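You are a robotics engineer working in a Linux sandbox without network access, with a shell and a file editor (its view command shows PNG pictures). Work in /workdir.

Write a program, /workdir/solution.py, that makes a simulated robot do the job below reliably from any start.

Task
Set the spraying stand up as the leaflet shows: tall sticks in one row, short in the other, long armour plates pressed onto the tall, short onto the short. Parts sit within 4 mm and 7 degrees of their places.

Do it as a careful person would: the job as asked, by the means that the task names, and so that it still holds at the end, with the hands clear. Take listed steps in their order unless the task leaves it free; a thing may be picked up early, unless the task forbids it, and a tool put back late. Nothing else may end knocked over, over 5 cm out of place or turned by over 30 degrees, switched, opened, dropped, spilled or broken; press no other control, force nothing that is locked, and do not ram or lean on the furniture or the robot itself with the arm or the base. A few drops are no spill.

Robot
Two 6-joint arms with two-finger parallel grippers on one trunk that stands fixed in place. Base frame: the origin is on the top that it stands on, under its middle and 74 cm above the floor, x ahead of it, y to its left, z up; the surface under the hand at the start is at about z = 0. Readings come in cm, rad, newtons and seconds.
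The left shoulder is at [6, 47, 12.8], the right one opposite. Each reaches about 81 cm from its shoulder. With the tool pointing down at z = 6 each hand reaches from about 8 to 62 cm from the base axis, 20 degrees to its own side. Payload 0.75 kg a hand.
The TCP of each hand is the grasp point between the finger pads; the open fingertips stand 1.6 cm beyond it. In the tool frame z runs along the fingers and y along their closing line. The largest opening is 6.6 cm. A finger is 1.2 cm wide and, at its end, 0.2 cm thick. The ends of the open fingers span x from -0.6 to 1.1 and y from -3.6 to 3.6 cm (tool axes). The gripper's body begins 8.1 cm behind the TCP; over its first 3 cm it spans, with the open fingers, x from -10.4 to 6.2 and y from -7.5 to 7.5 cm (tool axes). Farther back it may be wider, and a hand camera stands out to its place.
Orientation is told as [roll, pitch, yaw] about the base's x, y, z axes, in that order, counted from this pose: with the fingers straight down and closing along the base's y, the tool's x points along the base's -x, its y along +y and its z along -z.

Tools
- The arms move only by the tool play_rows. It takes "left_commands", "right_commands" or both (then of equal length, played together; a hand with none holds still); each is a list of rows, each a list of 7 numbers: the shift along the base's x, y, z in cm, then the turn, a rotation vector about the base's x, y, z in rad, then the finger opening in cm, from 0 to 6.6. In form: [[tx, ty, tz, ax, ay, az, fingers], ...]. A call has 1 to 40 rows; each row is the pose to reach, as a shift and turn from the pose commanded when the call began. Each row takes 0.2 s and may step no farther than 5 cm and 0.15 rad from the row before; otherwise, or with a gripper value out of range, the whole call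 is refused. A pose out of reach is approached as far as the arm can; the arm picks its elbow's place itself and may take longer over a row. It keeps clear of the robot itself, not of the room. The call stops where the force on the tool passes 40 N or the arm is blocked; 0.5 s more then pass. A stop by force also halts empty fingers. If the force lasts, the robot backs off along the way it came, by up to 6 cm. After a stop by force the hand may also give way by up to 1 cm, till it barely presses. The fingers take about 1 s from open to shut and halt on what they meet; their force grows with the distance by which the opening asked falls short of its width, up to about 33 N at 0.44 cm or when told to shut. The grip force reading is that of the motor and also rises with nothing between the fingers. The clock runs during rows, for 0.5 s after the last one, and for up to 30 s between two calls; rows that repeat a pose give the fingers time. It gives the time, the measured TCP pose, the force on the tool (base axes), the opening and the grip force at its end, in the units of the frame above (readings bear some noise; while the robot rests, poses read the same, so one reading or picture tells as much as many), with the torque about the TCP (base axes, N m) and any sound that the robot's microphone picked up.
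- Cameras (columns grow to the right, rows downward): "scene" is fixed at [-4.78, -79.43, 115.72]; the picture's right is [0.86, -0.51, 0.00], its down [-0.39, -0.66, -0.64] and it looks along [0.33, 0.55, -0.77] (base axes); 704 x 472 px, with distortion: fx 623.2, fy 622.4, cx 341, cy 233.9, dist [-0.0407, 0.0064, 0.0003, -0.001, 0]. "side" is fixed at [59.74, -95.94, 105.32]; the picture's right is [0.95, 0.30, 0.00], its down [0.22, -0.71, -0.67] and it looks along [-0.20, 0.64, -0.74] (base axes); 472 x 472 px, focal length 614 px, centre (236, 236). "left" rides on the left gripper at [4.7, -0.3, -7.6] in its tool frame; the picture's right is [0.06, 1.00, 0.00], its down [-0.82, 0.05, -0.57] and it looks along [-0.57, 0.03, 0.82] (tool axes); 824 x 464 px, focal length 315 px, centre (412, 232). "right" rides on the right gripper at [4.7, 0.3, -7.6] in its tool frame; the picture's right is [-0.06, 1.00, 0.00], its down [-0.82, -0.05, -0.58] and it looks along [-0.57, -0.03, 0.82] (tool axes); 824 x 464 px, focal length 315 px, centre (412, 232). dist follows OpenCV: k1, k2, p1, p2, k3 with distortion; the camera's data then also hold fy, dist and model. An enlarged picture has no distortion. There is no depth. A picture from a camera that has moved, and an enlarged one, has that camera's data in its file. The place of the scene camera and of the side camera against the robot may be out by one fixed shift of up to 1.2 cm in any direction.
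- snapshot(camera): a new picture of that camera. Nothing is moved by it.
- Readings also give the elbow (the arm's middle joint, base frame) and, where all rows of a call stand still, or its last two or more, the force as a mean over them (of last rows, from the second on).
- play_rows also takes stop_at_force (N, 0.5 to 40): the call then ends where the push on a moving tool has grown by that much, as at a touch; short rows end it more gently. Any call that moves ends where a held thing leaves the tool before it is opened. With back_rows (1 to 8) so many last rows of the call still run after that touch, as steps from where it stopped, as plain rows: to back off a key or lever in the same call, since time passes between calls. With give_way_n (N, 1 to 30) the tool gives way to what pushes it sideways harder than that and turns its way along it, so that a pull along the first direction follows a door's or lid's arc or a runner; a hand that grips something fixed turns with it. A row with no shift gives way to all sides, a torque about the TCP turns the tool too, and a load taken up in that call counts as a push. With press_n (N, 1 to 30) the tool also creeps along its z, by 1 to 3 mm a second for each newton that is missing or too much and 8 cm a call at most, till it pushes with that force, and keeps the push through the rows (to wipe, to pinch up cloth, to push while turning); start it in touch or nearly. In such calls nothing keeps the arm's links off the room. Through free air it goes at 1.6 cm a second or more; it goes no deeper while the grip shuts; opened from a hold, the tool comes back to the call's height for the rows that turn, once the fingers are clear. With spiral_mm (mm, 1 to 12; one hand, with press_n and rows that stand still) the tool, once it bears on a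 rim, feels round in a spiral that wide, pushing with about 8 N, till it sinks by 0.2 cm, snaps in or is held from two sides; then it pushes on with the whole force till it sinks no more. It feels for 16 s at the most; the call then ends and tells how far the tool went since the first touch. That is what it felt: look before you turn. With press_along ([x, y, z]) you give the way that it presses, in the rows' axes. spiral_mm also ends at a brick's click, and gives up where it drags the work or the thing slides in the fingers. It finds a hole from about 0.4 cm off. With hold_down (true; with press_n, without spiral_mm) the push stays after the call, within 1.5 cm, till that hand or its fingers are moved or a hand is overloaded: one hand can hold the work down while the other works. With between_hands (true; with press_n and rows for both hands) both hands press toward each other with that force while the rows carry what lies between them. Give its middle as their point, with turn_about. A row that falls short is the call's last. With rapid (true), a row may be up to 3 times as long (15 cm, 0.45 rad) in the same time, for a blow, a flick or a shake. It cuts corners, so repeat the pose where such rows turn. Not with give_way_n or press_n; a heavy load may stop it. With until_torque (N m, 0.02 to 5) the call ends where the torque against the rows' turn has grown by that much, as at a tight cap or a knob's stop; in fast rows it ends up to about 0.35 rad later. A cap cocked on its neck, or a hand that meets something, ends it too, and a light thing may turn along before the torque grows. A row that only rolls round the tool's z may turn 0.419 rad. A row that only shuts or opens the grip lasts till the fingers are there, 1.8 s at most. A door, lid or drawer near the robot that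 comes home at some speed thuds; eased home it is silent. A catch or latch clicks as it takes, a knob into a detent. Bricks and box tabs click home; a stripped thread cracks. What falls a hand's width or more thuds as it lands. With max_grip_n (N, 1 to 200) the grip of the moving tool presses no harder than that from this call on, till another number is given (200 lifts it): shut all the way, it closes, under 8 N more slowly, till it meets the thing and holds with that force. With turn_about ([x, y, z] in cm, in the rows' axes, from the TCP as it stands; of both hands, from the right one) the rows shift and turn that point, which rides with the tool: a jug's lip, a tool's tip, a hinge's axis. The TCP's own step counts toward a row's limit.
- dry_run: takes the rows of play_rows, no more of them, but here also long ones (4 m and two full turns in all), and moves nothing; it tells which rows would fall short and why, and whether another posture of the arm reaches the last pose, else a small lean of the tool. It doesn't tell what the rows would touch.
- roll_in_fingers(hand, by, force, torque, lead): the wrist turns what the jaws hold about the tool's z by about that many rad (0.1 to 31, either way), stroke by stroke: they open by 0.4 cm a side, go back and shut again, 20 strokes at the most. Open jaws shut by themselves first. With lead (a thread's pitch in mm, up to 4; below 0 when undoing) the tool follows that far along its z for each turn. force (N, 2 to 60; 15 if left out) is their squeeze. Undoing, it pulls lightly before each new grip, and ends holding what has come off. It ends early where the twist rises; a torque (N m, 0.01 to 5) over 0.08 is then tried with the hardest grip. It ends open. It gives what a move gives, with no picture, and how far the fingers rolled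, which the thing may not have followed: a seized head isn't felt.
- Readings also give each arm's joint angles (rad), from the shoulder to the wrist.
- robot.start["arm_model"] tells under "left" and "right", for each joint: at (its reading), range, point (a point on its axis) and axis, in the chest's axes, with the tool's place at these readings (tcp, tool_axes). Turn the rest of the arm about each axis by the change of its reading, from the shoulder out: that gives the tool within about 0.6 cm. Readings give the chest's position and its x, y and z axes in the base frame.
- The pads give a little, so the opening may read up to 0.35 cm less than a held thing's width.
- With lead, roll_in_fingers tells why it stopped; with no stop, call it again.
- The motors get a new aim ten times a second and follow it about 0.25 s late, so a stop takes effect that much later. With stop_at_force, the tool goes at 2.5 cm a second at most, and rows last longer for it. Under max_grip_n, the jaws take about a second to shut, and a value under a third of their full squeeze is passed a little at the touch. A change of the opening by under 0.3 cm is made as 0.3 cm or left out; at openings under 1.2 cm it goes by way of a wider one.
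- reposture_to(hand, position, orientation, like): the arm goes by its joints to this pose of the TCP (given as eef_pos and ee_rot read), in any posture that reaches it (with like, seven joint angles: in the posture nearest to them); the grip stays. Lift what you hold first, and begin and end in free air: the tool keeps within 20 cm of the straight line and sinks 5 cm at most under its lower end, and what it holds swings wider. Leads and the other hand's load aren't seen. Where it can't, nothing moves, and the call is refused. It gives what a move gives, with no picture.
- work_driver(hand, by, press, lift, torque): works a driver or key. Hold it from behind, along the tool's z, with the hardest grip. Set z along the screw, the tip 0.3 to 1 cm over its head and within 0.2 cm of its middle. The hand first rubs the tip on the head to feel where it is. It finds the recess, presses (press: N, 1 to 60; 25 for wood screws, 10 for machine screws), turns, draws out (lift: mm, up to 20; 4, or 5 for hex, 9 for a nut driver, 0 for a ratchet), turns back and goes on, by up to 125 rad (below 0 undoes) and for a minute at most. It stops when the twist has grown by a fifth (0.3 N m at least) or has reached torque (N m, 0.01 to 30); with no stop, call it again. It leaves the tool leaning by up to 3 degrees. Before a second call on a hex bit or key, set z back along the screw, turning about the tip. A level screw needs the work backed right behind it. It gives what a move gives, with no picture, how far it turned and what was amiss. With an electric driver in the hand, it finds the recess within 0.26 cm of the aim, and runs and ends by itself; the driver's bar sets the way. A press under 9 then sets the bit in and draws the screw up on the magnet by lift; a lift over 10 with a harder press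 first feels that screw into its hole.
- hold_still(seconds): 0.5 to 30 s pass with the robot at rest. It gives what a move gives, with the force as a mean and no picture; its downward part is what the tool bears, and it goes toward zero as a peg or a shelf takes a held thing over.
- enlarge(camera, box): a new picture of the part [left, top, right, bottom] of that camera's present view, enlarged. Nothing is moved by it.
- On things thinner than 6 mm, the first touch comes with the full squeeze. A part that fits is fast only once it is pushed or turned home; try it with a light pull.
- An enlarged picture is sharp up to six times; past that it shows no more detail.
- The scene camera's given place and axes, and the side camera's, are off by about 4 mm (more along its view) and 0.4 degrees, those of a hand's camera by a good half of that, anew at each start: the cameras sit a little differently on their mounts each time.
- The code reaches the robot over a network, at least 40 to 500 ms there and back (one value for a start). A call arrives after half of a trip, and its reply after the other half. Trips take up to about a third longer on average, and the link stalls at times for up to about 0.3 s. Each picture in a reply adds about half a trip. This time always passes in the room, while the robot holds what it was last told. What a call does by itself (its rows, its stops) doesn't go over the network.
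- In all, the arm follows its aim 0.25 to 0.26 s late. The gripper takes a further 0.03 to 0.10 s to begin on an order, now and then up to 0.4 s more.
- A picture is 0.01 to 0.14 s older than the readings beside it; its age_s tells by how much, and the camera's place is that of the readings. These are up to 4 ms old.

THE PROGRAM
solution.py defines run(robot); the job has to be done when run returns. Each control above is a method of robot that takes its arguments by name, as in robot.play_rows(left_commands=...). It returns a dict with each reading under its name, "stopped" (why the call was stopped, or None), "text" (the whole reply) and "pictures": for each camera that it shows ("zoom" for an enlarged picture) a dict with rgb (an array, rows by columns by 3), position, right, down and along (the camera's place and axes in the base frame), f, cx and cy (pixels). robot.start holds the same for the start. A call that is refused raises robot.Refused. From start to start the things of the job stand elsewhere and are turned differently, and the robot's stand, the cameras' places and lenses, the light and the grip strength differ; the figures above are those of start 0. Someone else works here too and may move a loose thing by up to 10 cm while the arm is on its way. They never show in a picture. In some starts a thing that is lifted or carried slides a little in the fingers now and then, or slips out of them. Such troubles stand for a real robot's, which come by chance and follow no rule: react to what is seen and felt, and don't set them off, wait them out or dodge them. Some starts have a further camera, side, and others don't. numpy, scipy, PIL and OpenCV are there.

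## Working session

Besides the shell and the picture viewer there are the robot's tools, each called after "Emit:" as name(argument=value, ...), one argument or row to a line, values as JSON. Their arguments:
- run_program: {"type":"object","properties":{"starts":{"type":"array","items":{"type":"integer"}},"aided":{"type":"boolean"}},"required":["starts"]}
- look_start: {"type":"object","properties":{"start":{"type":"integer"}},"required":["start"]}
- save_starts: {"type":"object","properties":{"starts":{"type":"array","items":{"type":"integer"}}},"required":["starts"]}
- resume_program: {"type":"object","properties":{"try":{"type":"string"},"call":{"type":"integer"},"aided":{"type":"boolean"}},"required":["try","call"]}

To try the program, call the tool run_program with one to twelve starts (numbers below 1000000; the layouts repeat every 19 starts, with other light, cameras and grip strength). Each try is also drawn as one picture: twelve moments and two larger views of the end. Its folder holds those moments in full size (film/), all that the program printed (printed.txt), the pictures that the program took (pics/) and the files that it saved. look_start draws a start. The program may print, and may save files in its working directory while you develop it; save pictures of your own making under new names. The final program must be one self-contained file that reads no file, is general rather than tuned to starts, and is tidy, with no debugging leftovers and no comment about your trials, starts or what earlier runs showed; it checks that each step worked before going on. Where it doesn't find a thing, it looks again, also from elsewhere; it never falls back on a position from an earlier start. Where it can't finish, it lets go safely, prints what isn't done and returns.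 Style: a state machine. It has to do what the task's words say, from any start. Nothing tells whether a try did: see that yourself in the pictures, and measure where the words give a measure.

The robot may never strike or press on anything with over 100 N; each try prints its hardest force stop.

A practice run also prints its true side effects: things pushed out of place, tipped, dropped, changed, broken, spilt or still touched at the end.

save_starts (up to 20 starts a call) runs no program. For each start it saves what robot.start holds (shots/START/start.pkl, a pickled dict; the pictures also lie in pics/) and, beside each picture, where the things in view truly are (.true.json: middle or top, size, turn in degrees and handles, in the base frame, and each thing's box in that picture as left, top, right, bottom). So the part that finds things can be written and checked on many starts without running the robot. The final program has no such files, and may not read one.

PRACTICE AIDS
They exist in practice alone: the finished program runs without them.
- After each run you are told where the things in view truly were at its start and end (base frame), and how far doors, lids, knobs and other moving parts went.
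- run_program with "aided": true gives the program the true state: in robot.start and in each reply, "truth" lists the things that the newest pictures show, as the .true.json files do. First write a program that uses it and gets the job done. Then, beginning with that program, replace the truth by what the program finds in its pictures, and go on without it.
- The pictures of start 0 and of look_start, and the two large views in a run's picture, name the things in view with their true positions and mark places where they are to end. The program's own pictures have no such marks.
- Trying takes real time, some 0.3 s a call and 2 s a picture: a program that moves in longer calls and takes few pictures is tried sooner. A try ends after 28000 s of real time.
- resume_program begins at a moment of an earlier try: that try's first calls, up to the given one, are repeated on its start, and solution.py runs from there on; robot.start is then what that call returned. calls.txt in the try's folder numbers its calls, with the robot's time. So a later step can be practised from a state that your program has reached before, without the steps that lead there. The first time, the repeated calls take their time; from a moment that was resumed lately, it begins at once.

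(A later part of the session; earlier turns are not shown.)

```bash
cd /workdir; cat src/50_things.py
```

```text
# ------------------------------------------------------------------- things

def enter_box(origin, rays, half):
    """How far along each ray a box is entered, inf for a miss; all in the box's axes."""
    rays = np.where(np.abs(rays) < 1e-9, 1e-9, rays)
    a, b = (-half - origin) / rays, (half - origin) / rays
    near, far = np.minimum(a, b).max(-1), np.maximum(a, b).min(-1)
    return np.where((near <= far) & (near > 0), near, np.inf)


class Solids:
    """Boxes, each a pose and half sizes, to keep clear of and to hide things."""
    FAR = 7.0

    def __init__(self, boxes):
        self.boxes = [(T, np.asarray(half, float)) for T, half in boxes]

    def distance(self, points):
        """From each point to the nearest box, up to FAR; negative inside."""
        flat = points.reshape(-1, 3)
        low, high = flat.min(0) - self.FAR, flat.max(0) + self.FAR
        nearest = np.full(len(flat), self.FAR)
        for T, half in self.boxes:
            extent = np.abs(T[:3, :3]) @ half
            if np.all(T[:3, 3] + extent > low) and np.all(T[:3, 3] - extent < high):
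                x, y, z = np.abs(T[:3, :3].T @ (flat - T[:3, 3]).T) - half[:, None]
                outside = np.sqrt(np.maximum(x, 0) ** 2 + np.maximum(y, 0) ** 2 + np.maximum(z, 0) ** 2)
                nearest = np.minimum(nearest, outside + np.minimum(np.maximum(np.maximum(x, y), z), 0))
        return nearest.reshape(points.shape[:-1])

    def hit(self, origin, rays):
        return np.min([enter_box((origin - T[:3, 3]) @ T[:3, :3], rays @ T[:3, :3], half)
                       for T, half in self.boxes], 0)

    def height(self, points):
        """The height of the topmost surface at these places."""
        return 50 - self.hit(points * [1, 1, 0] + 50 * EZ, -EZ)


def grasp(point, yaw, lean, depth):
    """The tool's pose when a point lies between the pads, so far behind the fingertips."""
    R = tool_rotation(yaw * DEG, lean * DEG)
    return pose(point - R @ (0.15, 0, FINGER_TIP - depth), R)


class Grasps:
    """Ways to hold a part: tool poses in its axes, widths, costs, and which will do for mounting it."""

    def __init__(self, rows):
        self.tools, self.widths, self.costs, self.firm = map(np.array, zip(*rows))


class Stick:
    """A painting stick along its z: peg, coloured body, collar, pointed pin."""
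    RADIUS, PEG, COLLAR, PIN = 0.6, 1.6, 0.3, 1.0
    SYMMETRIES = np.array([flat_pose(0, 0, turn * DEG) for turn in range(0, 360, 15)])
    RESTS, SETTLING = [rot(EY * 90 * DEG)], [0]
    STRAY = 0.0

    def __init__(self, name, length, colour):
        self.name, self.colour = name, colour
        self.half = np.array([self.RADIUS, self.RADIUS, length / 2])
        self.low, self.high = self.PEG - length / 2, length / 2 - self.PIN - self.COLLAR
        self.seat = -self.low
        self.hull = np.vstack([circle(z * EZ, self.RADIUS, 8)[0] for z in (self.low, self.high)])
        self.balls = np.array([[0, 0, z, self.RADIUS] for z in np.linspace(0.5 - length / 2, length / 2 - 0.5, 9)])
        width, body = 2 * self.RADIUS, self.high - self.low
        high = [(grasp((self.high - drop) * EZ, 0, lean, 0.95), width,
                 0.1 * drop + ramp((body - drop) * np.sin(lean * DEG), 3.6, 5.0) + 0.3 * (lean < 10), True)
                for lean in (5, 15, 24, 32, 39, 46, 53) for drop in (1.3, 2.4)]
        by_tips = [(grasp((self.high - 2.4) * EZ, 0, lean, 0.15), width, 1.5, lean < 70)
                   for lean in (-45, -38, 52, 60, 67, 90)]
        anywhere = [(grasp(z * EZ, 0, lean, 0.15), width, 3.0, False)
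                    for z in np.linspace(self.low + 0.35, self.high - 0.3, 6) for lean in range(40, 141, 10)]
        self.grasps = Grasps(high + by_tips + anywhere)

    @staticmethod
    def end_on(T, eye):
        """Whether too little of the body shows from there."""
        return abs(unit(eye - T[:3, 3]) @ T[:3, 2]) > np.cos(20 * DEG)

    def depth(self, T):
        """How far it reaches down from its middle."""
        return max(abs(T[2, 2]) * self.half[2], 0.7 * abs(T[2, 2]) * self.half[2] + self.RADIUS)

    @staticmethod
    def _along(axis):
        side = unit(np.cross(EZ, axis))
        return np.c_[np.cross(side, axis), side, axis]

    def levelled(self, R):
        return self._along(unit(R[:, 2] * [1, 1, 0]))

    @staticmethod
    def oddness(T):
        return 0.0

    def core(self, T):
        return apply(T, segment(self.low * EZ, self.high * EZ, 0.5)[0])

    def outline(self, eye):
        """Points on the coloured body's outline as seen from eye, their tangents and outward directions."""
        heading = np.arctan2(eye[1], eye[0])
        grazing = np.arccos(self.RADIUS / max(np.hypot(eye[0], eye[1]), self.RADIUS))
        pieces = []
        for angle in (heading - grazing, heading + grazing):
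            outward = rot(EZ * angle) @ EX
            points, tangents = segment(self.low * EZ, self.high * EZ, 0.3)
            pieces.append((points + self.RADIUS * outward, tangents, np.tile(outward, (len(points), 1))))
        for z, end in ((self.low, -1), (self.high, 1)):
            far_side = end < 0 and eye[2] < z
            outward = rot(np.outer(heading + np.pi * far_side + np.linspace(-1, 1, 7), EZ)) @ EX
            pieces.append((z * EZ + self.RADIUS * outward, np.cross(EZ, outward), np.tile(end * EZ, (7, 1))))
        return stacked(pieces)

    def presence(self, view, T):
        """How much of the body's length shows its colour, in the middle or beside a gleam."""
        across = np.outer((-0.42, 0, 0.42), unit(np.cross(T[:3, 2], T[:3, 3] - view.eye)))
        return view.colour_at(self.colour, self.core(T) + across[:, None]).max(0).mean()

    def shows_in(self, view, T):
        return self.presence(view, T) > 0.45

    def _mismatches(self, view, centres, axes):
        """For each pose: low where the body alone has its colour, the collar is white and the peg is of brass."""
        body = np.linspace(self.low + 0.25, self.high - 0.25, 9)
        probes = np.array([(z, y, 1) for z in body for y in (-0.35, 0.35)]
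                          + [(z, y, 0) for z in body for y in (-0.9, 0.9)]
                          + [(z, y, 0) for z in (self.low - 0.5, self.low - 1, self.high + 0.4, self.high + 0.8)
                             for y in (-0.48, 0.48)])
        across = unit(np.cross(axes, centres - view.eye))
        points = centres[:, None] + probes[:, :1] * axes[:, None] + probes[:, 1:2] * across[:, None]
        coloured = view.colour_at(self.colour, points)
        costs = np.where(probes[:, 2] > 0, 1 - 2 * coloured, coloured) * view.shows(points)
        collars = centres + (self.high + self.COLLAR / 2) * axes + self.RADIUS * np.cross(axes, across)
        pegs = centres[:, None] + (self.low - np.c_[[0.5, 0.9, 1.3]]) * axes[:, None]
        ends = 2 * view.colour_at("grey", collars) + view.colour_at("yellow", pegs).sum(1)
        return (costs.sum(1) - ends) / (2 * len(body))

    def mismatch(self, view, T):
        return self._mismatches(view, T[None, :3, 3], T[None, :3, 2])[0]

    def _lying(self, places, grounds):
        """Middles and axes of sticks laid on the ground at these x, y and headings."""
        pitches = np.arange(-36, 37, 3)[:, None] * DEG
        spans = np.linspace(-1, 1, 15) * (self.half[2] - 0.1)
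        z = spans / np.cos(pitches)
        radii = np.select([np.abs(z) > self.half[2], (z > self.low) & (z < self.high)], [-np.inf, self.RADIUS], 0.25)
        headings = rot(np.outer(places[:, 2], EZ)) @ EX
        floors = grounds.height(places[:, None] + spans[:, None] * headings[:, None])
        heights = (floors[:, None] + radii - spans * np.tan(pitches)).max(-1)
        pitch = pitches[(heights + 0.3 * np.abs(pitches.T)).argmin(1)]
        return np.c_[places[:, :2], heights.min(1)], np.cos(pitch) * headings + np.sin(pitch) * EZ

    def guesses(self, view, point, grounds):
        """The two poses, one for each way round, in which a stick that lies near this point fits the view best."""
        random = np.random.default_rng(0)
        places = point * [1, 1, 0] + random.uniform(-1, 1, (3000, 3)) * (self.half[2], self.half[2], np.pi)
        for spread in (0.6, 0.25, 0.1, 0):
            centres, axes = self._lying(places, grounds)
            order = np.argsort(self._mismatches(view, centres, axes))
            places = np.repeat(places[order[:12]], 40, 0) + random.normal(0, spread, (480, 3)) * (1, 1, 0.25)
            places[::2, 2] += np.pi
        other = order[np.argmax(axes[order] @ axes[order[0]] < 0)]
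        return [pose(centres[k], self._along(axes[k])) for k in (order[0], other)]


class Plate:
    """An armour plate: a channel along its x, open towards -z, with a round socket in its middle."""
    WALL, SOCKET = 0.2, 0.66
    ATTITUDES = [rot(axis * angle * DEG) for axis, angle in
                 ((EX, 0), (EX, 90), (EX, -90), (EX, 180), (EY, 90), (EY, -90))]
    SYMMETRIES = np.array([flat_pose(0, 0, turn * DEG) for turn in (0, 180)])
    RESTS, SETTLING = ATTITUDES[:2], [0, -15 * DEG, 15 * DEG]
    STRAY = 0.6
    colour = "grey"

    def __init__(self, name, length, stick):
        self.name, self.stick = name, stick
        self.half = x, y, z = np.array([length / 2, 0.9, 0.65])
        self.seat = stick.seat + stick.high + stick.COLLAR + z
        self.hull = CORNERS * self.half
        self.balls = np.array([[a, b, 0, z] for a in np.linspace(0.5 - x, x - 0.5, 5) for b in (-0.35, 0.35)])
        leans, depths = np.arange(-180, 180, 7.5), (0.45, 0.3, 0.15, -0.1)
        across = [(grasp(np.zeros(3), 0, lean, depth), 2 * y, 2 * (0.45 - depth), abs(lean) < 50 and depth > 0)
                  for lean in leans for depth in depths]
        endwise = [(grasp(np.zeros(3), 90, lean, depth), length, 2 * (0.45 - depth) + 0.8, False)
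                   for lean in leans for depth in depths]
        flatwise = [(pose(rotation=side) @ grasp(np.zeros(3), 0, lean, depth), 2 * z, 1.4 - 2 * depth, False)
                    for side in self.ATTITUDES[1:3] for lean in leans[np.abs(leans) < 61] for depth in depths[:3:2]]
        self.grasps = Grasps(across + endwise + flatwise)
        t, inner, roof = self.WALL / 2, y - self.WALL, z - self.WALL
        self.pieces = Solids([(pose((0, 0, z - t)), (x, y, t)), (pose((0, y - t, 0)), (x, t, z)),
                              (pose((0, t - y, 0)), (x, t, z))]
                             + [(flat_pose(0, 0, turn * DEG), (0.95 * self.SOCKET, 0.25, z)) for turn in (0, 45, -45)])
        profile = np.array([[0, -y, z], [0, y, z], [0, y, -z], [0, inner, -z], [0, inner, roof],
                            [0, -inner, roof], [0, -inner, -z], [0, -y, -z]])
        normals = np.cross(EX, unit(np.roll(profile, -1, 0) - profile))
        lines = [(profile[k] - x * EX, profile[k] + x * EX, normals[k] + normals[k - 1], k < 2, k not in (3, 6))
                 for k in (0, 1, 2, 3, 6, 7)]
        lines += [(profile[k] + end, profile[(k + 1) % 8] + end, normals[k] + unit(end), False, k in (0, 1, 7))
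                  for k in range(8) for end in (x * EX, -x * EX)]
        pieces = [(*circle(-z * EZ, self.SOCKET, 14)[:2], np.tile(-EZ, (14, 1)), *np.zeros((2, 14), bool))]
        for a, b, outward, *flags in lines:
            points, tangents = segment(a, b, 0.25)
            each = (len(points), 1)
            pieces.append((points, tangents, np.tile(unit(outward), each), *np.tile(flags, each).T))
        *self.edges, self.creases, self.outer = stacked(pieces)

    @staticmethod
    def end_on(T, eye):
        return False

    def depth(self, T):
        return np.abs(T[2, :3]) @ self.half

    @staticmethod
    def levelled(R):
        """The nearest attitude in which it lies flat on one of its faces."""
        up = R[:, np.abs(R[2]).argmax()]
        up = up * np.sign(up[2])
        return rot(np.cross(up, EZ) / np.sinc(angle_between(up, EZ) / np.pi)) @ R

    @staticmethod
    def oddness(T):
        """How seldom a plate lies so."""
        return float(T[2, 2] < 0.99) + float(T[2, 2] < -0.5) + 2.0 * (abs(T[2, 0]) > 0.7)

    def core(self, T):
        """Points on the face that lies uppermost, where the light shows its colour."""
        axis = np.abs(T[2, :3]).argmax()
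        points = np.mgrid[-0.8:0.8:5j, -0.6:0.6:3j, -0.6:0.6:3j].reshape(3, -1).T
        points[:, axis] = np.sign(T[2, axis])
        return apply(T, points * self.half)

    def _clear(self, eye):
        """For each edge point, how far beyond it the sight goes on, as a share of its distance."""
        points, _, outward = self.edges
        return self.pieces.hit(eye, points + 0.03 * outward - eye) - 1

    def outline(self, eye):
        """Points on the outline and the outer creases as seen from eye, their tangents and outward directions."""
        beyond = self._clear(eye)
        return [column[np.isinf(beyond) | (self.creases & (beyond > 0))] for column in self.edges]

    def presence(self, view, T):
        return view.colour_at(self.colour, self.core(T)).mean()

    def shows_in(self, view, T):
        """Whether the upper face is grey and has edges all round."""
        axis = np.abs(T[2, :3]).argmax()
        corners = np.insert([(-1, -1), (1, -1), (1, 1), (-1, 1)], axis, np.sign(T[2, axis]), axis=1)
        corners = apply(T, corners * self.half)
        points, tangents = stacked(segment(a, b, 0.25) for a, b in zip(corners, np.roll(corners, 1, 0)))
        plain = view.contrast(points, tangents, round(0.05 * view.scale_at(T[:3, 3])) + 1)[view.shows(points)]
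        return self.presence(view, T) > 0.6 and plain.sum() > 0.75 * len(plain)

    def _wrong_face(self, view, T):
        """Above zero where a smooth face shows in place of the socket, or the other way round."""
        facing = np.sign(apply(inv(T), view.eye)[2])
        along = np.linspace(-1, 1, 21)
        points = apply(T, [[(x, y, facing * self.half[2]) for x in along] for y in np.linspace(-0.55, 0.55, 7)])
        pixels = view.project(points)
        if not view.shows(points).all():
            return 0.0
        light = np.log(sample(view.rgb, pixels).mean(2) / 256 + 12)
        light = light - light.mean(1, keepdims=True) - np.outer(light @ along / (along @ along), along)
        across, (dx, dy) = pixels[-1, 10] - pixels[0, 10], unit(pixels[3, -1] - pixels[3, 0])
        return facing * (ramp(light.std(), 0.03, 0.1) - 0.5) * ramp(abs(across @ (dy, -dx)), 2.5, 6)

    def mismatch(self, view, T):
        """Low where the edges that should show do so, the plate covers no ground and nothing round it is grey."""
        scale, eye = view.scale_at(T[:3, 3]), apply(inv(T), view.eye)
        step = max(1, int(scale / 10))
        grey, mat, wood, dark, free, bare = (view.masks[name][::step, ::step] / 255
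                                             for name in ("grey", "mat", "wood", "dark", "free", "bare"))
        covered = np.isfinite(self.pieces.hit(eye, view.rays(view.pixel_grid(step)) @ T[:3, :3]))
        area = np.sum(np.where(covered, np.maximum(mat, wood) * (1 - dark), grey * bare) * free) * (step / scale) ** 2
        points, tangents = (column[self.outer & (self._clear(eye) > 0)] for column in self.edges[:2])
        points, tangents = apply(T, points), tangents @ T[:3, :3].T
        lengths = np.linalg.norm(view.project(points + 0.25 * tangents) - view.project(points), axis=1) / scale
        edges = np.nansum((0.6 - view.contrast(points, tangents, round(0.02 * scale))) * lengths * view.shows(points))
        return area / 8 + 0.05 * edges + 0.25 * self._wrong_face(view, T)


TALL_STICK, SHORT_STICK = Stick("tall stick", 9.9, "red"), Stick("short stick", 6.9, "yellow")
LONG_PLATE, SHORT_PLATE = Plate("long plate", 4.4, TALL_STICK), Plate("short plate", 3.0, SHORT_STICK)
# The leaflet's steps: each kind of part, and the holes of the stand that it goes to.
STEPS = {TALL_STICK: range(0, 4), LONG_PLATE: range(0, 4), SHORT_STICK: range(4, 8), SHORT_PLATE: range(4, 8)}


@dataclass(eq=False)
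class Part:
    kind: object
    T: np.ndarray
    sights: list = field(default_factory=list)
    failures: float = 0
    home: bool = False

    @property
    def centre(self):
        return self.T[:3, 3]

    @property
    def upright(self):
        return self.T[2, 2] > np.cos(45 * DEG)

    @property
    def best_scale(self):
        """Pixels for each cm in the closest sight of it."""
        return max((sight.scale_at(self.centre) for sight in self.sights), default=0.0)


@dataclass(eq=False)
class Place:
    """A pose in which a part rests or is to rest: on the ground, in a hole, or mounted for good."""
    T: np.ndarray
    in_hole: bool = False
    mount: tuple = None
    part: Part = None


@dataclass
class Fit:
    """A part's fitted pose; seen and found are shares of its outline in the first view."""
    kind: object
    T: np.ndarray
    seen: float
    found: float


def closest_twin(kind, T, other):
    """Of the poses in which the part looks as in T, the one that is turned least from the other."""
    twins = T @ kind.SYMMETRIES
    return twins[np.einsum("nij,ij->n", twins[:, :3, :3], other[:3, :3]).argmax()]


def fit_pose(kind, start, views, frame, sigma, reaches=(0.5, 0.25, 0.12)):
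    """Fits a part's outline to the views; it may leave start by about sigma, told in the axes of frame."""
    R, step, T = frame[:3, :3], np.zeros(6), start
    seen = found = 0.0
    for reach in reaches:
        marks = []
        for view in views:
            local, tangents, outward = kind.outline(apply(inv(T), view.eye))
            use = view.shows(apply(T, local))
            scale = view.scale_at(T[:3, 3])
            hits, normals, pixels = view.trace(apply(T, local[use]), tangents[use] @ T[:3, :3].T,
                                               outward[use] @ T[:3, :3].T, kind.colour,
                                               max(2, round(reach * scale)), kind.STRAY)
            marks.append((view, local[use][hits], normals, pixels, scale, use))
        for narrowing in (0.7, 0.4, 0.3):
            information, pull = np.diag(1 / np.square(sigma)), -step / np.square(sigma)
            for view, local, normals, pixels, scale, use in marks[::-1]:
                points = apply(T, local)
                misses = np.nan_to_num(np.sum((pixels - view.project(points)) * normals, 1), nan=99)
                G = np.nan_to_num(view.gradient(points, normals))
                A = np.c_[G @ R, np.cross(points - frame[:3, 3] - R @ step[:3], G) @ R]
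                weighted = A.T * robust_weights(misses, max(narrowing * reach * scale, 1.5)) / (1 + 0.03 * scale) ** 2
                information, pull = information + weighted @ A, pull + weighted @ misses
                seen, found = use.mean(), np.sum(np.abs(misses) < 1 + 0.035 * scale) / max(use.sum(), 1)
            step = step + np.linalg.solve(information, pull)
            T = nudged(frame, step) @ inv(frame) @ start
    return Fit(kind, T, seen, found)


def guesses_from_blob(view, blob, ground, tilt, kinds):
    """Poses of plates on the ground, tilted so, that would give a blob about this outline: each with its error."""
    directions = compass(16)
    extent = (blob @ directions.T).max(0) + 0.5
    middle = (blob.min(0) + blob.max(0)) / 2
    turns = tilt @ rot(np.outer(np.arange(0, 180, 6) * DEG, EZ))
    for kind in kinds:
        for attitude in kind.ATTITUDES:
            rotations = turns @ attitude
            heights = ground + np.abs(rotations[:, 2]) @ kind.half
            centres = np.array([view.on_level(middle, z) for z in heights])
            upper = kind.hull[kind.hull @ attitude[2] > 0]
            for hull in (kind.hull, upper):
                gaps = extent - (view.project(hull @ rotations.swapaxes(1, 2) + centres[:, None]) @ directions.T).max(1)
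                shifts = gaps @ directions / 8
                errors = np.nan_to_num(np.abs(gaps - shifts @ directions.T).mean(1), nan=1e3)
                k = errors.argmin()
                T = pose(view.on_level(middle + shifts[k], heights[k]), rotations[k])
                yield errors[k] / view.scale_at(centres[k]), kind, T


def find_rack(views, mat, kind):
    """The pose of the rack in which these sticks stand, or None."""
    scale = 4
    low, high = mat[:2, 3] - MAT_HALF - 3, mat[:2, 3] + MAT_HALF + 3
    levels = RACK_TOP + np.linspace(0.6, kind.high - kind.low - 0.6, 4)
    votes = np.min([sum(top_view(view, kind.colour, z, low, high, scale) for view in views)
                    / (0.7 + sum(top_view(view, "free", z, low, high, scale) for view in views)) for z in levels], 0)
    votes = cv2.GaussianBlur(votes, (0, 0), 1.5)
    peaks = np.argwhere((votes > 0.25) & (votes == cv2.dilate(votes, np.ones((21, 21))))) / scale + low
    best = (0.0, None)
    for a, b in itertools.combinations(peaks, 2):
        if abs(np.linalg.norm(b - a) - np.ptp(RACK_HOLES[:, 1])) < 1:
            rack = flat_pose(*(a + b) / 2, np.arctan2(a[0] - b[0], b[1] - a[1]), RACK_TOP - RACK_HALF[2])
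            score = sample(votes, (apply(rack, RACK_HOLES)[:, :2] - low)[:, ::-1] * scale).mean()
            best = max(best, (score, rack), key=lambda entry: entry[0])
    return best[1] if best[0] > 0.3 else None


def find_leaflet(views, mat):
    """The pose of the middle of the leaflet's foot, or None."""
    scale = 3
    low, high = mat[:2, 3] + [MAT_HALF[0] - 3, -55], mat[:2, 3] + [MAT_HALF[0] + 25, 55]
    paper, wood, blue, free = (sum(top_view(view, name, 0.3, low, high, scale) for view in views)
                               for name in ("grey", "wood", "mat", "free"))

    def shape(x, y):
        beyond = np.maximum(-x, np.abs(y) - LEAFLET_WIDTH / 2)
        return np.clip(-beyond * scale, -1, 1) * (np.abs(beyond) < 2) * (x < 6)

    contrast = (paper - 3 * wood - 3 * blue).clip(-free, free) / (free + 0.3)
    return match_shape(contrast, low, scale, (12, 28), np.arange(-15, 15.1, 0.5) * DEG, shape)
```

```bash
cd /workdir; cat src/60_world.py
```

```text
# -------------------------------------------------------------------- world

class World:
    """What is known of the table: its fixtures, the loose parts and the parts on the stand."""
    TABLE_LOW, TABLE_HIGH = np.array([2.0, -58.0]), np.array([66.0, 58.0])
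    ARM_BASE_HALF, MAST_HALF = (10.0, 10.0, 1.2), (5.0, 5.0, 3.0)
    ARM_BASE_GUARD, MAST_GUARD = (11.3, 11.1, 8.7), (6.3, 6.3, 6.9)

    def __init__(self, calibration, mat, arms):
        self.calibration, self.mat, self.arms = calibration, mat, arms
        self.racks = {}
        self.leaflet = None
        self.loose = []
        self.mounted = {}
        self.failed_grasps = []
        self.cells = np.mgrid[self.TABLE_LOW[0]:self.TABLE_HIGH[0]:2.5, self.TABLE_LOW[1]:self.TABLE_HIGH[1]:2.5,
                              0:1].reshape(3, -1).T
        self.unseen, self.doubts = np.zeros((2, len(self.cells)))

    def seat(self, kind, hole):
        """The pose in which a part belongs."""
        return self.calibration.stand @ flat_pose(*HOLES[hole, :2], 90 * DEG, STAND_TOP + kind.seat)

    def grounds(self):
        """The boxes on which parts can lie."""
        stand = self.calibration.stand
        table = pose((40, 0, -5)), (200, 200, 5)
        boxes = [table, (self.mat, (*MAT_HALF, MAT_TOP)), (stand, (*STAND_HALF, STAND_TOP))]
        for side in (-1, 1):
            boxes.append((stand @ pose((side * (STAND_HALF[0] + 0.6), 0, 1.3)), (0.6, 2.7, 0.6)))
            boxes.append((stand @ pose((0, side * (STAND_HALF[1] + 0.6), 1.3)), (2.7, 0.6, 0.6)))
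        return boxes + [(rack, RACK_HALF) for rack in self.racks.values()]

    def _leaflet_card(self):
        """The leaflet's face; until it is found, one that may stand anywhere behind the mat."""
        foot = self.mat @ pose((MAT_HALF[0] + 2, 0, 0)) if self.leaflet is None else self.leaflet
        width = LEAFLET_WIDTH + (20 if self.leaflet is None else 1)
        slope = pose((0, 0, 0.5), rot(-EY * LEAFLET_SLOPE))
        return foot @ slope @ pose((LEAFLET_LENGTH / 2 - 0.5, 0, -1.5)), (LEAFLET_LENGTH / 2 + 0.5, width / 2, 1.5)

    def fixtures(self):
        boxes = [self._leaflet_card(), (pose((0, 0, 3)), self.MAST_HALF), (pose((0, 0, 60)), (2.5, 2.5, 60))]
        for x, y, _ in (arm.kin.shoulder for arm in self.arms):
            boxes += [(pose((x, y, 1.2)), self.ARM_BASE_HALF), (pose((x, y, 7)), (6, 6, 7))]
        return boxes

    def guards(self):
        """The boxes round the robot's body that its controller lets no hand enter, going by its own readings."""
        return [(pose(), self.MAST_GUARD)] + [(pose(arm.kin.shoulder * [1, 1, 0]), half) for arm in self.arms
                                              for half in (self.ARM_BASE_GUARD, (5.8, 5.8, 17.0))]

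    def part_boxes(self, without=None):
        return [(part.T, part.kind.half) for part in [*self.loose, *self.mounted.values()] if part is not without]

    def solids(self, without=None):
        return Solids(self.grounds() + self.fixtures() + self.part_boxes(without))

    def is_ready(self, kind, place):
        """Whether a part can go there now: the place is free and, on the stand, a plate finds its stick."""
        bare = isinstance(kind, Plate) and place.mount and (kind.stick, place.mount[1]) not in self.mounted
        return not bare and self.is_free(kind, place.T)

    def is_free(self, kind, T, only=None):
        """Whether a part could take this pose without touching a loose one, or only this one."""
        boxes = [(part.T, part.kind.half) for part in self.loose if only in (None, part)]
        return not boxes or (Solids(boxes).distance(apply(T, kind.balls[:, :3])) - kind.balls[:, 3]).min() > -0.35

    def open_places(self, kind):
        """The places on the stand that still wait for a part of this kind."""
        return [Place(self.seat(kind, hole), mount=(kind, hole)) for hole in STEPS[kind]
                if (kind, hole) not in self.mounted]

    def free_spots(self, kind):
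        """A few points on the mat, between the arms, with room round them for a part."""
        spots = apply(self.mat, [(x, y, MAT_TOP + 1) for x in (-11, -8, -5) for y in np.arange(-20, 21, 2.5)])
        room = Solids(self.grounds()[2:] + self.part_boxes()).distance(spots) - kind.half.max()
        merit = np.where(room > 1.2, np.minimum(room, 3.5) - 0.25 * np.abs(spots[:, 1]), -np.inf)
        for _ in range(3):
            if np.isfinite(merit.max()):
                spot = spots[merit.argmax()]
                merit[np.linalg.norm(spots - spot, axis=1) < 4.5] = -np.inf
                yield spot

    def holes_for(self, kind):
        """The open places of this kind on the stand and, for a stick, those in the racks."""
        holes = [hole for rack in self.racks.values() for hole in apply(rack, RACK_HOLES) if isinstance(kind, Stick)]
        places = [Place(pose(hole + kind.seat * EZ), in_hole=True) for hole in holes] + self.open_places(kind)
        return [place for place in places if self.is_ready(kind, place)]

    def resting_places(self, kind, upright=False):
        """Where a part can be put down for the time being: in empty holes and on the mat."""
        places = [Place(place.T, in_hole=True) for place in self.holes_for(kind) if isinstance(kind, Stick)]
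        places += [Place(pose((*spot[:2], MAT_TOP + np.abs(rest[2]) @ kind.half), rot(EZ * yaw * DEG) @ rest))
                   for spot in self.free_spots(kind) for rest in kind.RESTS
                   for yaw in range(0, 180 if rest[2, 2] > 0.9 else 360, 30)]
        places.sort(key=lambda place: place.T[2, 2] < 0.9)
        return [place for place in places if place.T[2, 2] > 0.9 or not upright]

    def skew(self, mount):
        """By how much a mounted part was last seen turned out of line."""
        return offset(self.seat(*mount), self.mounted[mount].T)[5]

    def missing(self, kind):
        """How many parts of this kind are neither mounted nor known to lie somewhere."""
        return len(self.open_places(kind)) - sum(part.kind is kind for part in self.loose)

    def suspect(self, point=None):
        """Marks the table as worth another search: most of all round this point, else round the mat."""
        self.cells[:, 2] = Solids(self.grounds()).height(self.cells) + 0.8
        if point is None:
            away = np.linalg.norm(np.maximum(np.abs(apply(inv(self.mat), self.cells))[:, :2] - MAT_HALF, 0), axis=1)
        else:
            away = np.linalg.norm(self.cells[:, :2] - point[:2], axis=1)
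        exposed = Solids(self.fixtures()).hit(self.cells + 40 * EZ, -EZ) > 40
        self.unseen = np.maximum(self.unseen, exposed / (1 + (away / 9) ** 2) ** 1.5)

    def forget(self, part):
        if part in self.loose:
            self.loose.remove(part)
            self.suspect(part.centre)

    def strike_off(self, mount):
        """Notes that a mounted part is gone from its place."""
        if mount in self.mounted:
            self.suspect(self.mounted.pop(mount).centre)

    def _cover(self, view):
        rays = self.cells - view.eye
        around = view.shows(self.cells + circle(np.zeros(3), 2.0, 6)[0][:, None]).mean(0)
        shown = around ** 2 * view.shows(self.cells) * (self.solids().hit(view.eye, rays) > 1)
        self.unseen *= 1 - 0.95 * shown * ramp(rays @ view.T[:3, 2], 55, 20) * steepness(view.eye, self.cells)

    def sight(self, view, centre, radius, without=None):
        """The view cropped to a place, with all that stands before it masked out; None if out of the picture."""
        crop = view.cropped(centre, radius)
        if crop is not None:
            grid, (height, width) = crop.pixel_grid(3), crop.rgb.shape[:2]
            rays = unit(crop.rays(grid))
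            depth = self.solids(without).hit(crop.eye, rays)
            nearer = depth < rays @ (centre - crop.eye)
            met = crop.eye + np.where(nearer, depth, 0)[..., None] * rays
            table_behind = np.any(np.abs(apply(inv(self.mat), crop.on_level(grid, 0.0))[..., :2]) > MAT_HALF, -1)
            hidden = (nearer & (met[..., 2] > centre[2] - 0.2) & (np.linalg.norm(met - centre, axis=-1) > 1.0)
                      & (table_behind | (met[..., 2] > MAT_TOP + 0.1)))
            bare = depth >= Solids(self.grounds()).hit(crop.eye, rays)
            hidden, bare = (mask.repeat(3, 0).repeat(3, 1)[:height, :width] for mask in (hidden, bare))
            crop.masks["free"][hidden] = 0
            crop.masks["bare"] = grown(bare.astype(np.uint8) * 255, -3)
        return crop

    def sight_of(self, view, part):
        """The same for a part; None unless most of it shows."""
        sight = self.sight(view, part.centre, max(np.linalg.norm(part.kind.half), 2.5) + 0.6, part)
        shown = sight is not None and sight.shows(part.kind.core(part.T)).mean() > 0.7
        return sight if shown else None

    def fit_resting(self, kind, T, sights):
        """Fits a part that is mounted, stands in a hole, lies on the ground or leans on an edge."""
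        centre, grounds = T[:3, 3], Solids(self.grounds())
        if isinstance(kind, Plate) and centre[2] > STAND_TOP + kind.seat - 1:
            return fit_pose(kind, T, sights, pose(centre), (0.3, 0.3, 0.2, 2 * DEG, 2 * DEG, 0.5))
        if isinstance(kind, Stick) and T[2, 2] > 0.9:
            foot = pose((*centre[:2], grounds.height(centre)))
            return fit_pose(kind, shifted(foot, kind.seat * EZ), sights, foot, (0.7, 0.7, 0.1, DEG, DEG, 1e-3))
        levels = grounds.height(apply(T, LATTICE * (kind.half + 0.4)))
        ground = levels[np.abs(levels - centre[2] + kind.depth(T)).argmin()]
        level = pose(centre, kind.levelled(T[:3, :3]))
        leaning = np.ptp(levels) > 0.1 and not is_near(T, level, 1, 6 * DEG)
        T, give = (T, 7 * DEG) if leaning else (level, 0.7 * DEG)
        for _ in range(1 + leaning):
            T = shifted(T, (ground + kind.depth(T) - T[2, 3]) * EZ)
            fit = fit_pose(kind, T, sights, pose(T[:3, 3]), (2, 2, 0.04 + 0.06 * leaning, give, give, 0.5))
            T = fit.T
        return fit

    def _is_borne(self, fit):
        """Whether a loose part could rest like that: not sunk in the ground, and with something under its middle."""
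        if fit.T[2, 3] > STAND_TOP + fit.kind.seat - 1 or (isinstance(fit.kind, Stick) and fit.T[2, 2] > 0.9):
            return True
        points = apply(fit.T, LATTICE * fit.kind.half)
        gaps = Solids(self.grounds()).distance(points)
        feet = points[gaps < 0.3, :2] - fit.T[:2, 3]
        return gaps.min() > -0.35 and len(feet) > 0 and (feet @ compass(8).T).max(0).min() > -0.3

    def _best_fit(self, guesses, sights):
        """The likeliest of these guesses, fitted."""
        fits = [self.fit_resting(kind, T, sights) for kind, T in guesses]
        weights = np.array([min(sight.scale_at(fits[0].T[:3, 3]), 20) for sight in sights]) ** 2
        costs = [np.average([fit.kind.mismatch(sight, fit.T) for sight in sights], weights=weights)
                 - 0.3 * fit.found + 0.3 * (not self._is_borne(fit)) + 0.03 * fit.kind.oddness(fit.T) for fit in fits]
        return fits[np.argmin(costs)]

    def _unexplained(self, view, without=None):
        """The view with all masked out that known things account for."""
        known, rest = view.blank(), copy.copy(view)
        for T, half in [self._leaflet_card()] + self.part_boxes(without):
            view.silhouette(apply(T, np.mgrid[-1:1:9j, -1:1:9j, -1:1:2j].reshape(3, -1).T * half), known)
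        for hole in apply(self.calibration.stand, HOLES):
            view.silhouette(circle(hole, RING_RADIUS + 0.1, 10)[0], known)
        rest.masks = dict(view.masks, free=view.masks["free"] & ~grown(known, 1))
        return rest

    def _blobs(self, view, colour):
        """Outlines of the patches of this colour, and the ground under each."""
        patches = (view.masks[colour] & view.masks["free"] > 127).astype(np.uint8)
        grounds = Solids([(shifted(T, 0.6 * EZ), half) for T, half in self.grounds()])
        for contour in cv2.findContours(grown(grown(patches, -1), 1), cv2.RETR_EXTERNAL, cv2.CHAIN_APPROX_NONE)[0]:
            blob = contour[:, 0].astype(float)
            ray = view.rays(blob.mean(0))
            if ray[2] > -0.3 * np.linalg.norm(ray):
                continue
            point = view.eye + grounds.hit(view.eye, ray) * ray
            scale = view.scale_at(point)
            if (scale > 6 and 0.7 < cv2.contourArea(contour) / scale ** 2 < 22
                    and np.all(point[:2] > self.TABLE_LOW) and np.all(point[:2] < self.TABLE_HIGH)):
                yield blob, point

    def _guesses(self, view, blob, point, colour):
        """The likeliest kinds and poses for a blob: flat on each level near it, or leaning from one to another."""
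        kinds = [kind for kind in STEPS if kind.colour == colour]
        if isinstance(kinds[0], Stick):
            return [(kinds[0], T) for T in kinds[0].guesses(view, point, Solids(self.grounds()))]
        ring, _, outward = circle(point, 2.2, 24)
        levels = Solids(self.grounds()).height(ring).round(1)
        supports = [(level, np.eye(3)) for level in np.unique(levels)]
        if len(supports) > 1:
            axis = unit(np.cross(levels @ outward, EZ))
            supports += [(levels.min(), rot(axis * lean * DEG)) for lean in (13, 27)]
        guesses = []
        for ground, tilt in supports:
            ranked = sorted(guesses_from_blob(view, blob, ground, tilt, kinds), key=lambda guess: guess[0])
            guesses += [guess for guess in ranked if guess[0] < ranked[0][0] + 0.1][:8]
        return [(kind, T) for error, kind, T in guesses if error < 0.35]

    @staticmethod
    def _credible(fit, sight):
        return fit.seen > 0.55 and fit.found > 0.55 and fit.kind.shows_in(sight, fit.T)

    def study(self, part, view):
        """Judges anew what a loose part is and how it lies; tells whether it is there and known well enough."""
        sight = self.sight_of(view, part)
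        if sight is None:
            return isinstance(part.kind, Stick) and part.best_scale > 10
        guesses = [(part.kind, part.T)]
        if isinstance(part.kind, Plate) or not part.upright:
            rest = self._unexplained(view, part)
            for blob, point in self._blobs(rest, part.kind.colour):
                if np.linalg.norm(point - part.centre) < 2:
                    guesses += self._guesses(rest, blob, point, part.kind.colour)
        sights = [sight] + part.sights
        fit = self._best_fit(guesses, sights)
        if not self._credible(fit, sight) and part.sights:
            sights = [sight]
            fit = self._best_fit(guesses, sights)
        if not self._credible(fit, sight):
            return False
        part.kind, part.T = fit.kind, closest_twin(fit.kind, fit.T, part.T)
        part.sights = sights[:1] + sorted(sights[1:], key=lambda old: -old.scale_at(part.centre))[:2]
        return True

    def _fit_seated(self, kind, seat, sight):
        """Fits a part that stands in a hole or sits on a pin, however it is turned there."""
        turns = (0, -20, 20, -45, 45, 70, -70) if isinstance(kind, Plate) else (0,)
        return self._best_fit([(kind, seat @ flat_pose(0, 0, turn * DEG)) for turn in turns], [sight])

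    def verify(self, mount, view):
        """Whether the view shows a mounted part well, and at its place; one that is plainly gone is struck off."""
        part, seat = self.mounted[mount], self.seat(*mount)
        part.T = seat @ flat_pose(0, 0, self.skew(mount))
        sight, plate = self.sight_of(view, part), isinstance(part.kind, Plate)
        if sight is None or sight.scale_at(part.centre) < 10 or (plate and steepness(view.eye, part.centre) < 0.75):
            return False
        fit = self._fit_seated(part.kind, seat, sight)
        if self._credible(fit, sight) and np.linalg.norm(fit.T[:3, 3] - seat[:3, 3]) < 0.7:
            part.T = closest_twin(part.kind, fit.T, seat)
            return True
        if part.kind.presence(sight, seat) < 0.3:
            self.strike_off(mount)
        return False

    def _presence(self, view, part):
        """How much of a part shows its colour where it should be, and the sight; nan where the view can't tell."""
        sight = self.sight_of(view, part)
        if sight is None or sight.scale_at(part.centre) < 6 or part.kind.end_on(part.T, view.eye):
            return np.nan, None
        return part.kind.presence(sight, part.T), sight

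    def _scan_seats(self, view):
        """Keeps track of the bare sticks on the stand, and finds parts that got into a hole or onto a pin unnoticed."""
        for kind, hole in list(self.mounted):
            bare = isinstance(kind, Stick) and sum(other == hole for _, other in self.mounted) == 1
            if bare and self._presence(view, self.mounted[kind, hole])[0] < 0.1:
                self.strike_off((kind, hole))
        for kind in STEPS:
            for place in self.holes_for(kind) if self.missing(kind) > 0 else []:
                presence, sight = self._presence(view, Part(kind, place.T))
                if presence > (0.6 if isinstance(kind, Stick) else 0.4):
                    self._add(self._fit_seated(kind, place.T, sight), sight, place.mount)

    def scan(self, view):
        """Drops the parts that are gone, refines the loose ones that show well and adds new ones."""
        self._cover(view)
        for part in list(self.loose):
            presence, sight = self._presence(view, part)
            if presence < 0.15:
                self.forget(part)
            elif sight:
                closer = sight.scale_at(part.centre) > (0.8 if isinstance(part.kind, Plate) else 1.5) * part.best_scale
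                if closer or len(part.sights) < 2:
                    self.study(part, view)
        self._scan_seats(view)
        rest = self._unexplained(view)
        for colour in [kind.colour for kind in (TALL_STICK, SHORT_STICK) if self.missing(kind) > 0] + [Plate.colour]:
            for blob, point in self._blobs(rest, colour):
                guesses = self._guesses(rest, blob, point, colour)
                sight = self.sight(view, point, 3.0 if colour == "grey" else 6.0) if guesses else None
                if sight is not None:
                    self._add(self._best_fit(guesses, [sight]), sight)

    def add_rack(self, kind, rack, views):
        """Takes in a rack and the sticks that stand in it, and sets the rack right by them."""
        self.racks[kind] = rack
        parts = [Part(kind, pose(hole + kind.seat * EZ)) for hole in apply(rack, RACK_HOLES)]
        self.loose += parts
        shifts = []
        for part in parts:
            sights = [sight for sight in (self.sight_of(view, part) for view in views) if sight is not None]
            part.sights = sorted(sights, key=lambda sight: -sight.scale_at(part.centre))[:3]
            if part.sights:
                fit = self.fit_resting(kind, part.T, part.sights)
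                shifts.append(fit.T[:3, 3] - part.centre)
                part.T = fit.T
        if shifts:
            self.racks[kind] = shifted(rack, np.median(shifts, 0) * [1, 1, 0])

    def _add(self, fit, sight, mount=None):
        """Takes in a new part; if it does not show well enough, its place is marked for a closer look."""
        if Solids(self.part_boxes() + self.fixtures()).distance(fit.kind.core(fit.T)).min() < -0.1:
            return
        part = Part(fit.kind, fit.T, [sight])
        vague = isinstance(fit.kind, Plate) and (fit.seen < 0.75 or fit.found < 0.7 or not self._is_borne(fit))
        if vague or not self._credible(fit, sight):
            cell = np.linalg.norm(self.cells - part.centre, axis=1).argmin()
            self.doubts[cell] += 1
            self.unseen[cell] += (3 + 17 * ramp(fit.found, 0.4, 0.9)) / self.doubts[cell] ** 2
        elif mount:
            self.mounted[mount] = part
        else:
            self.loose.append(part)
```

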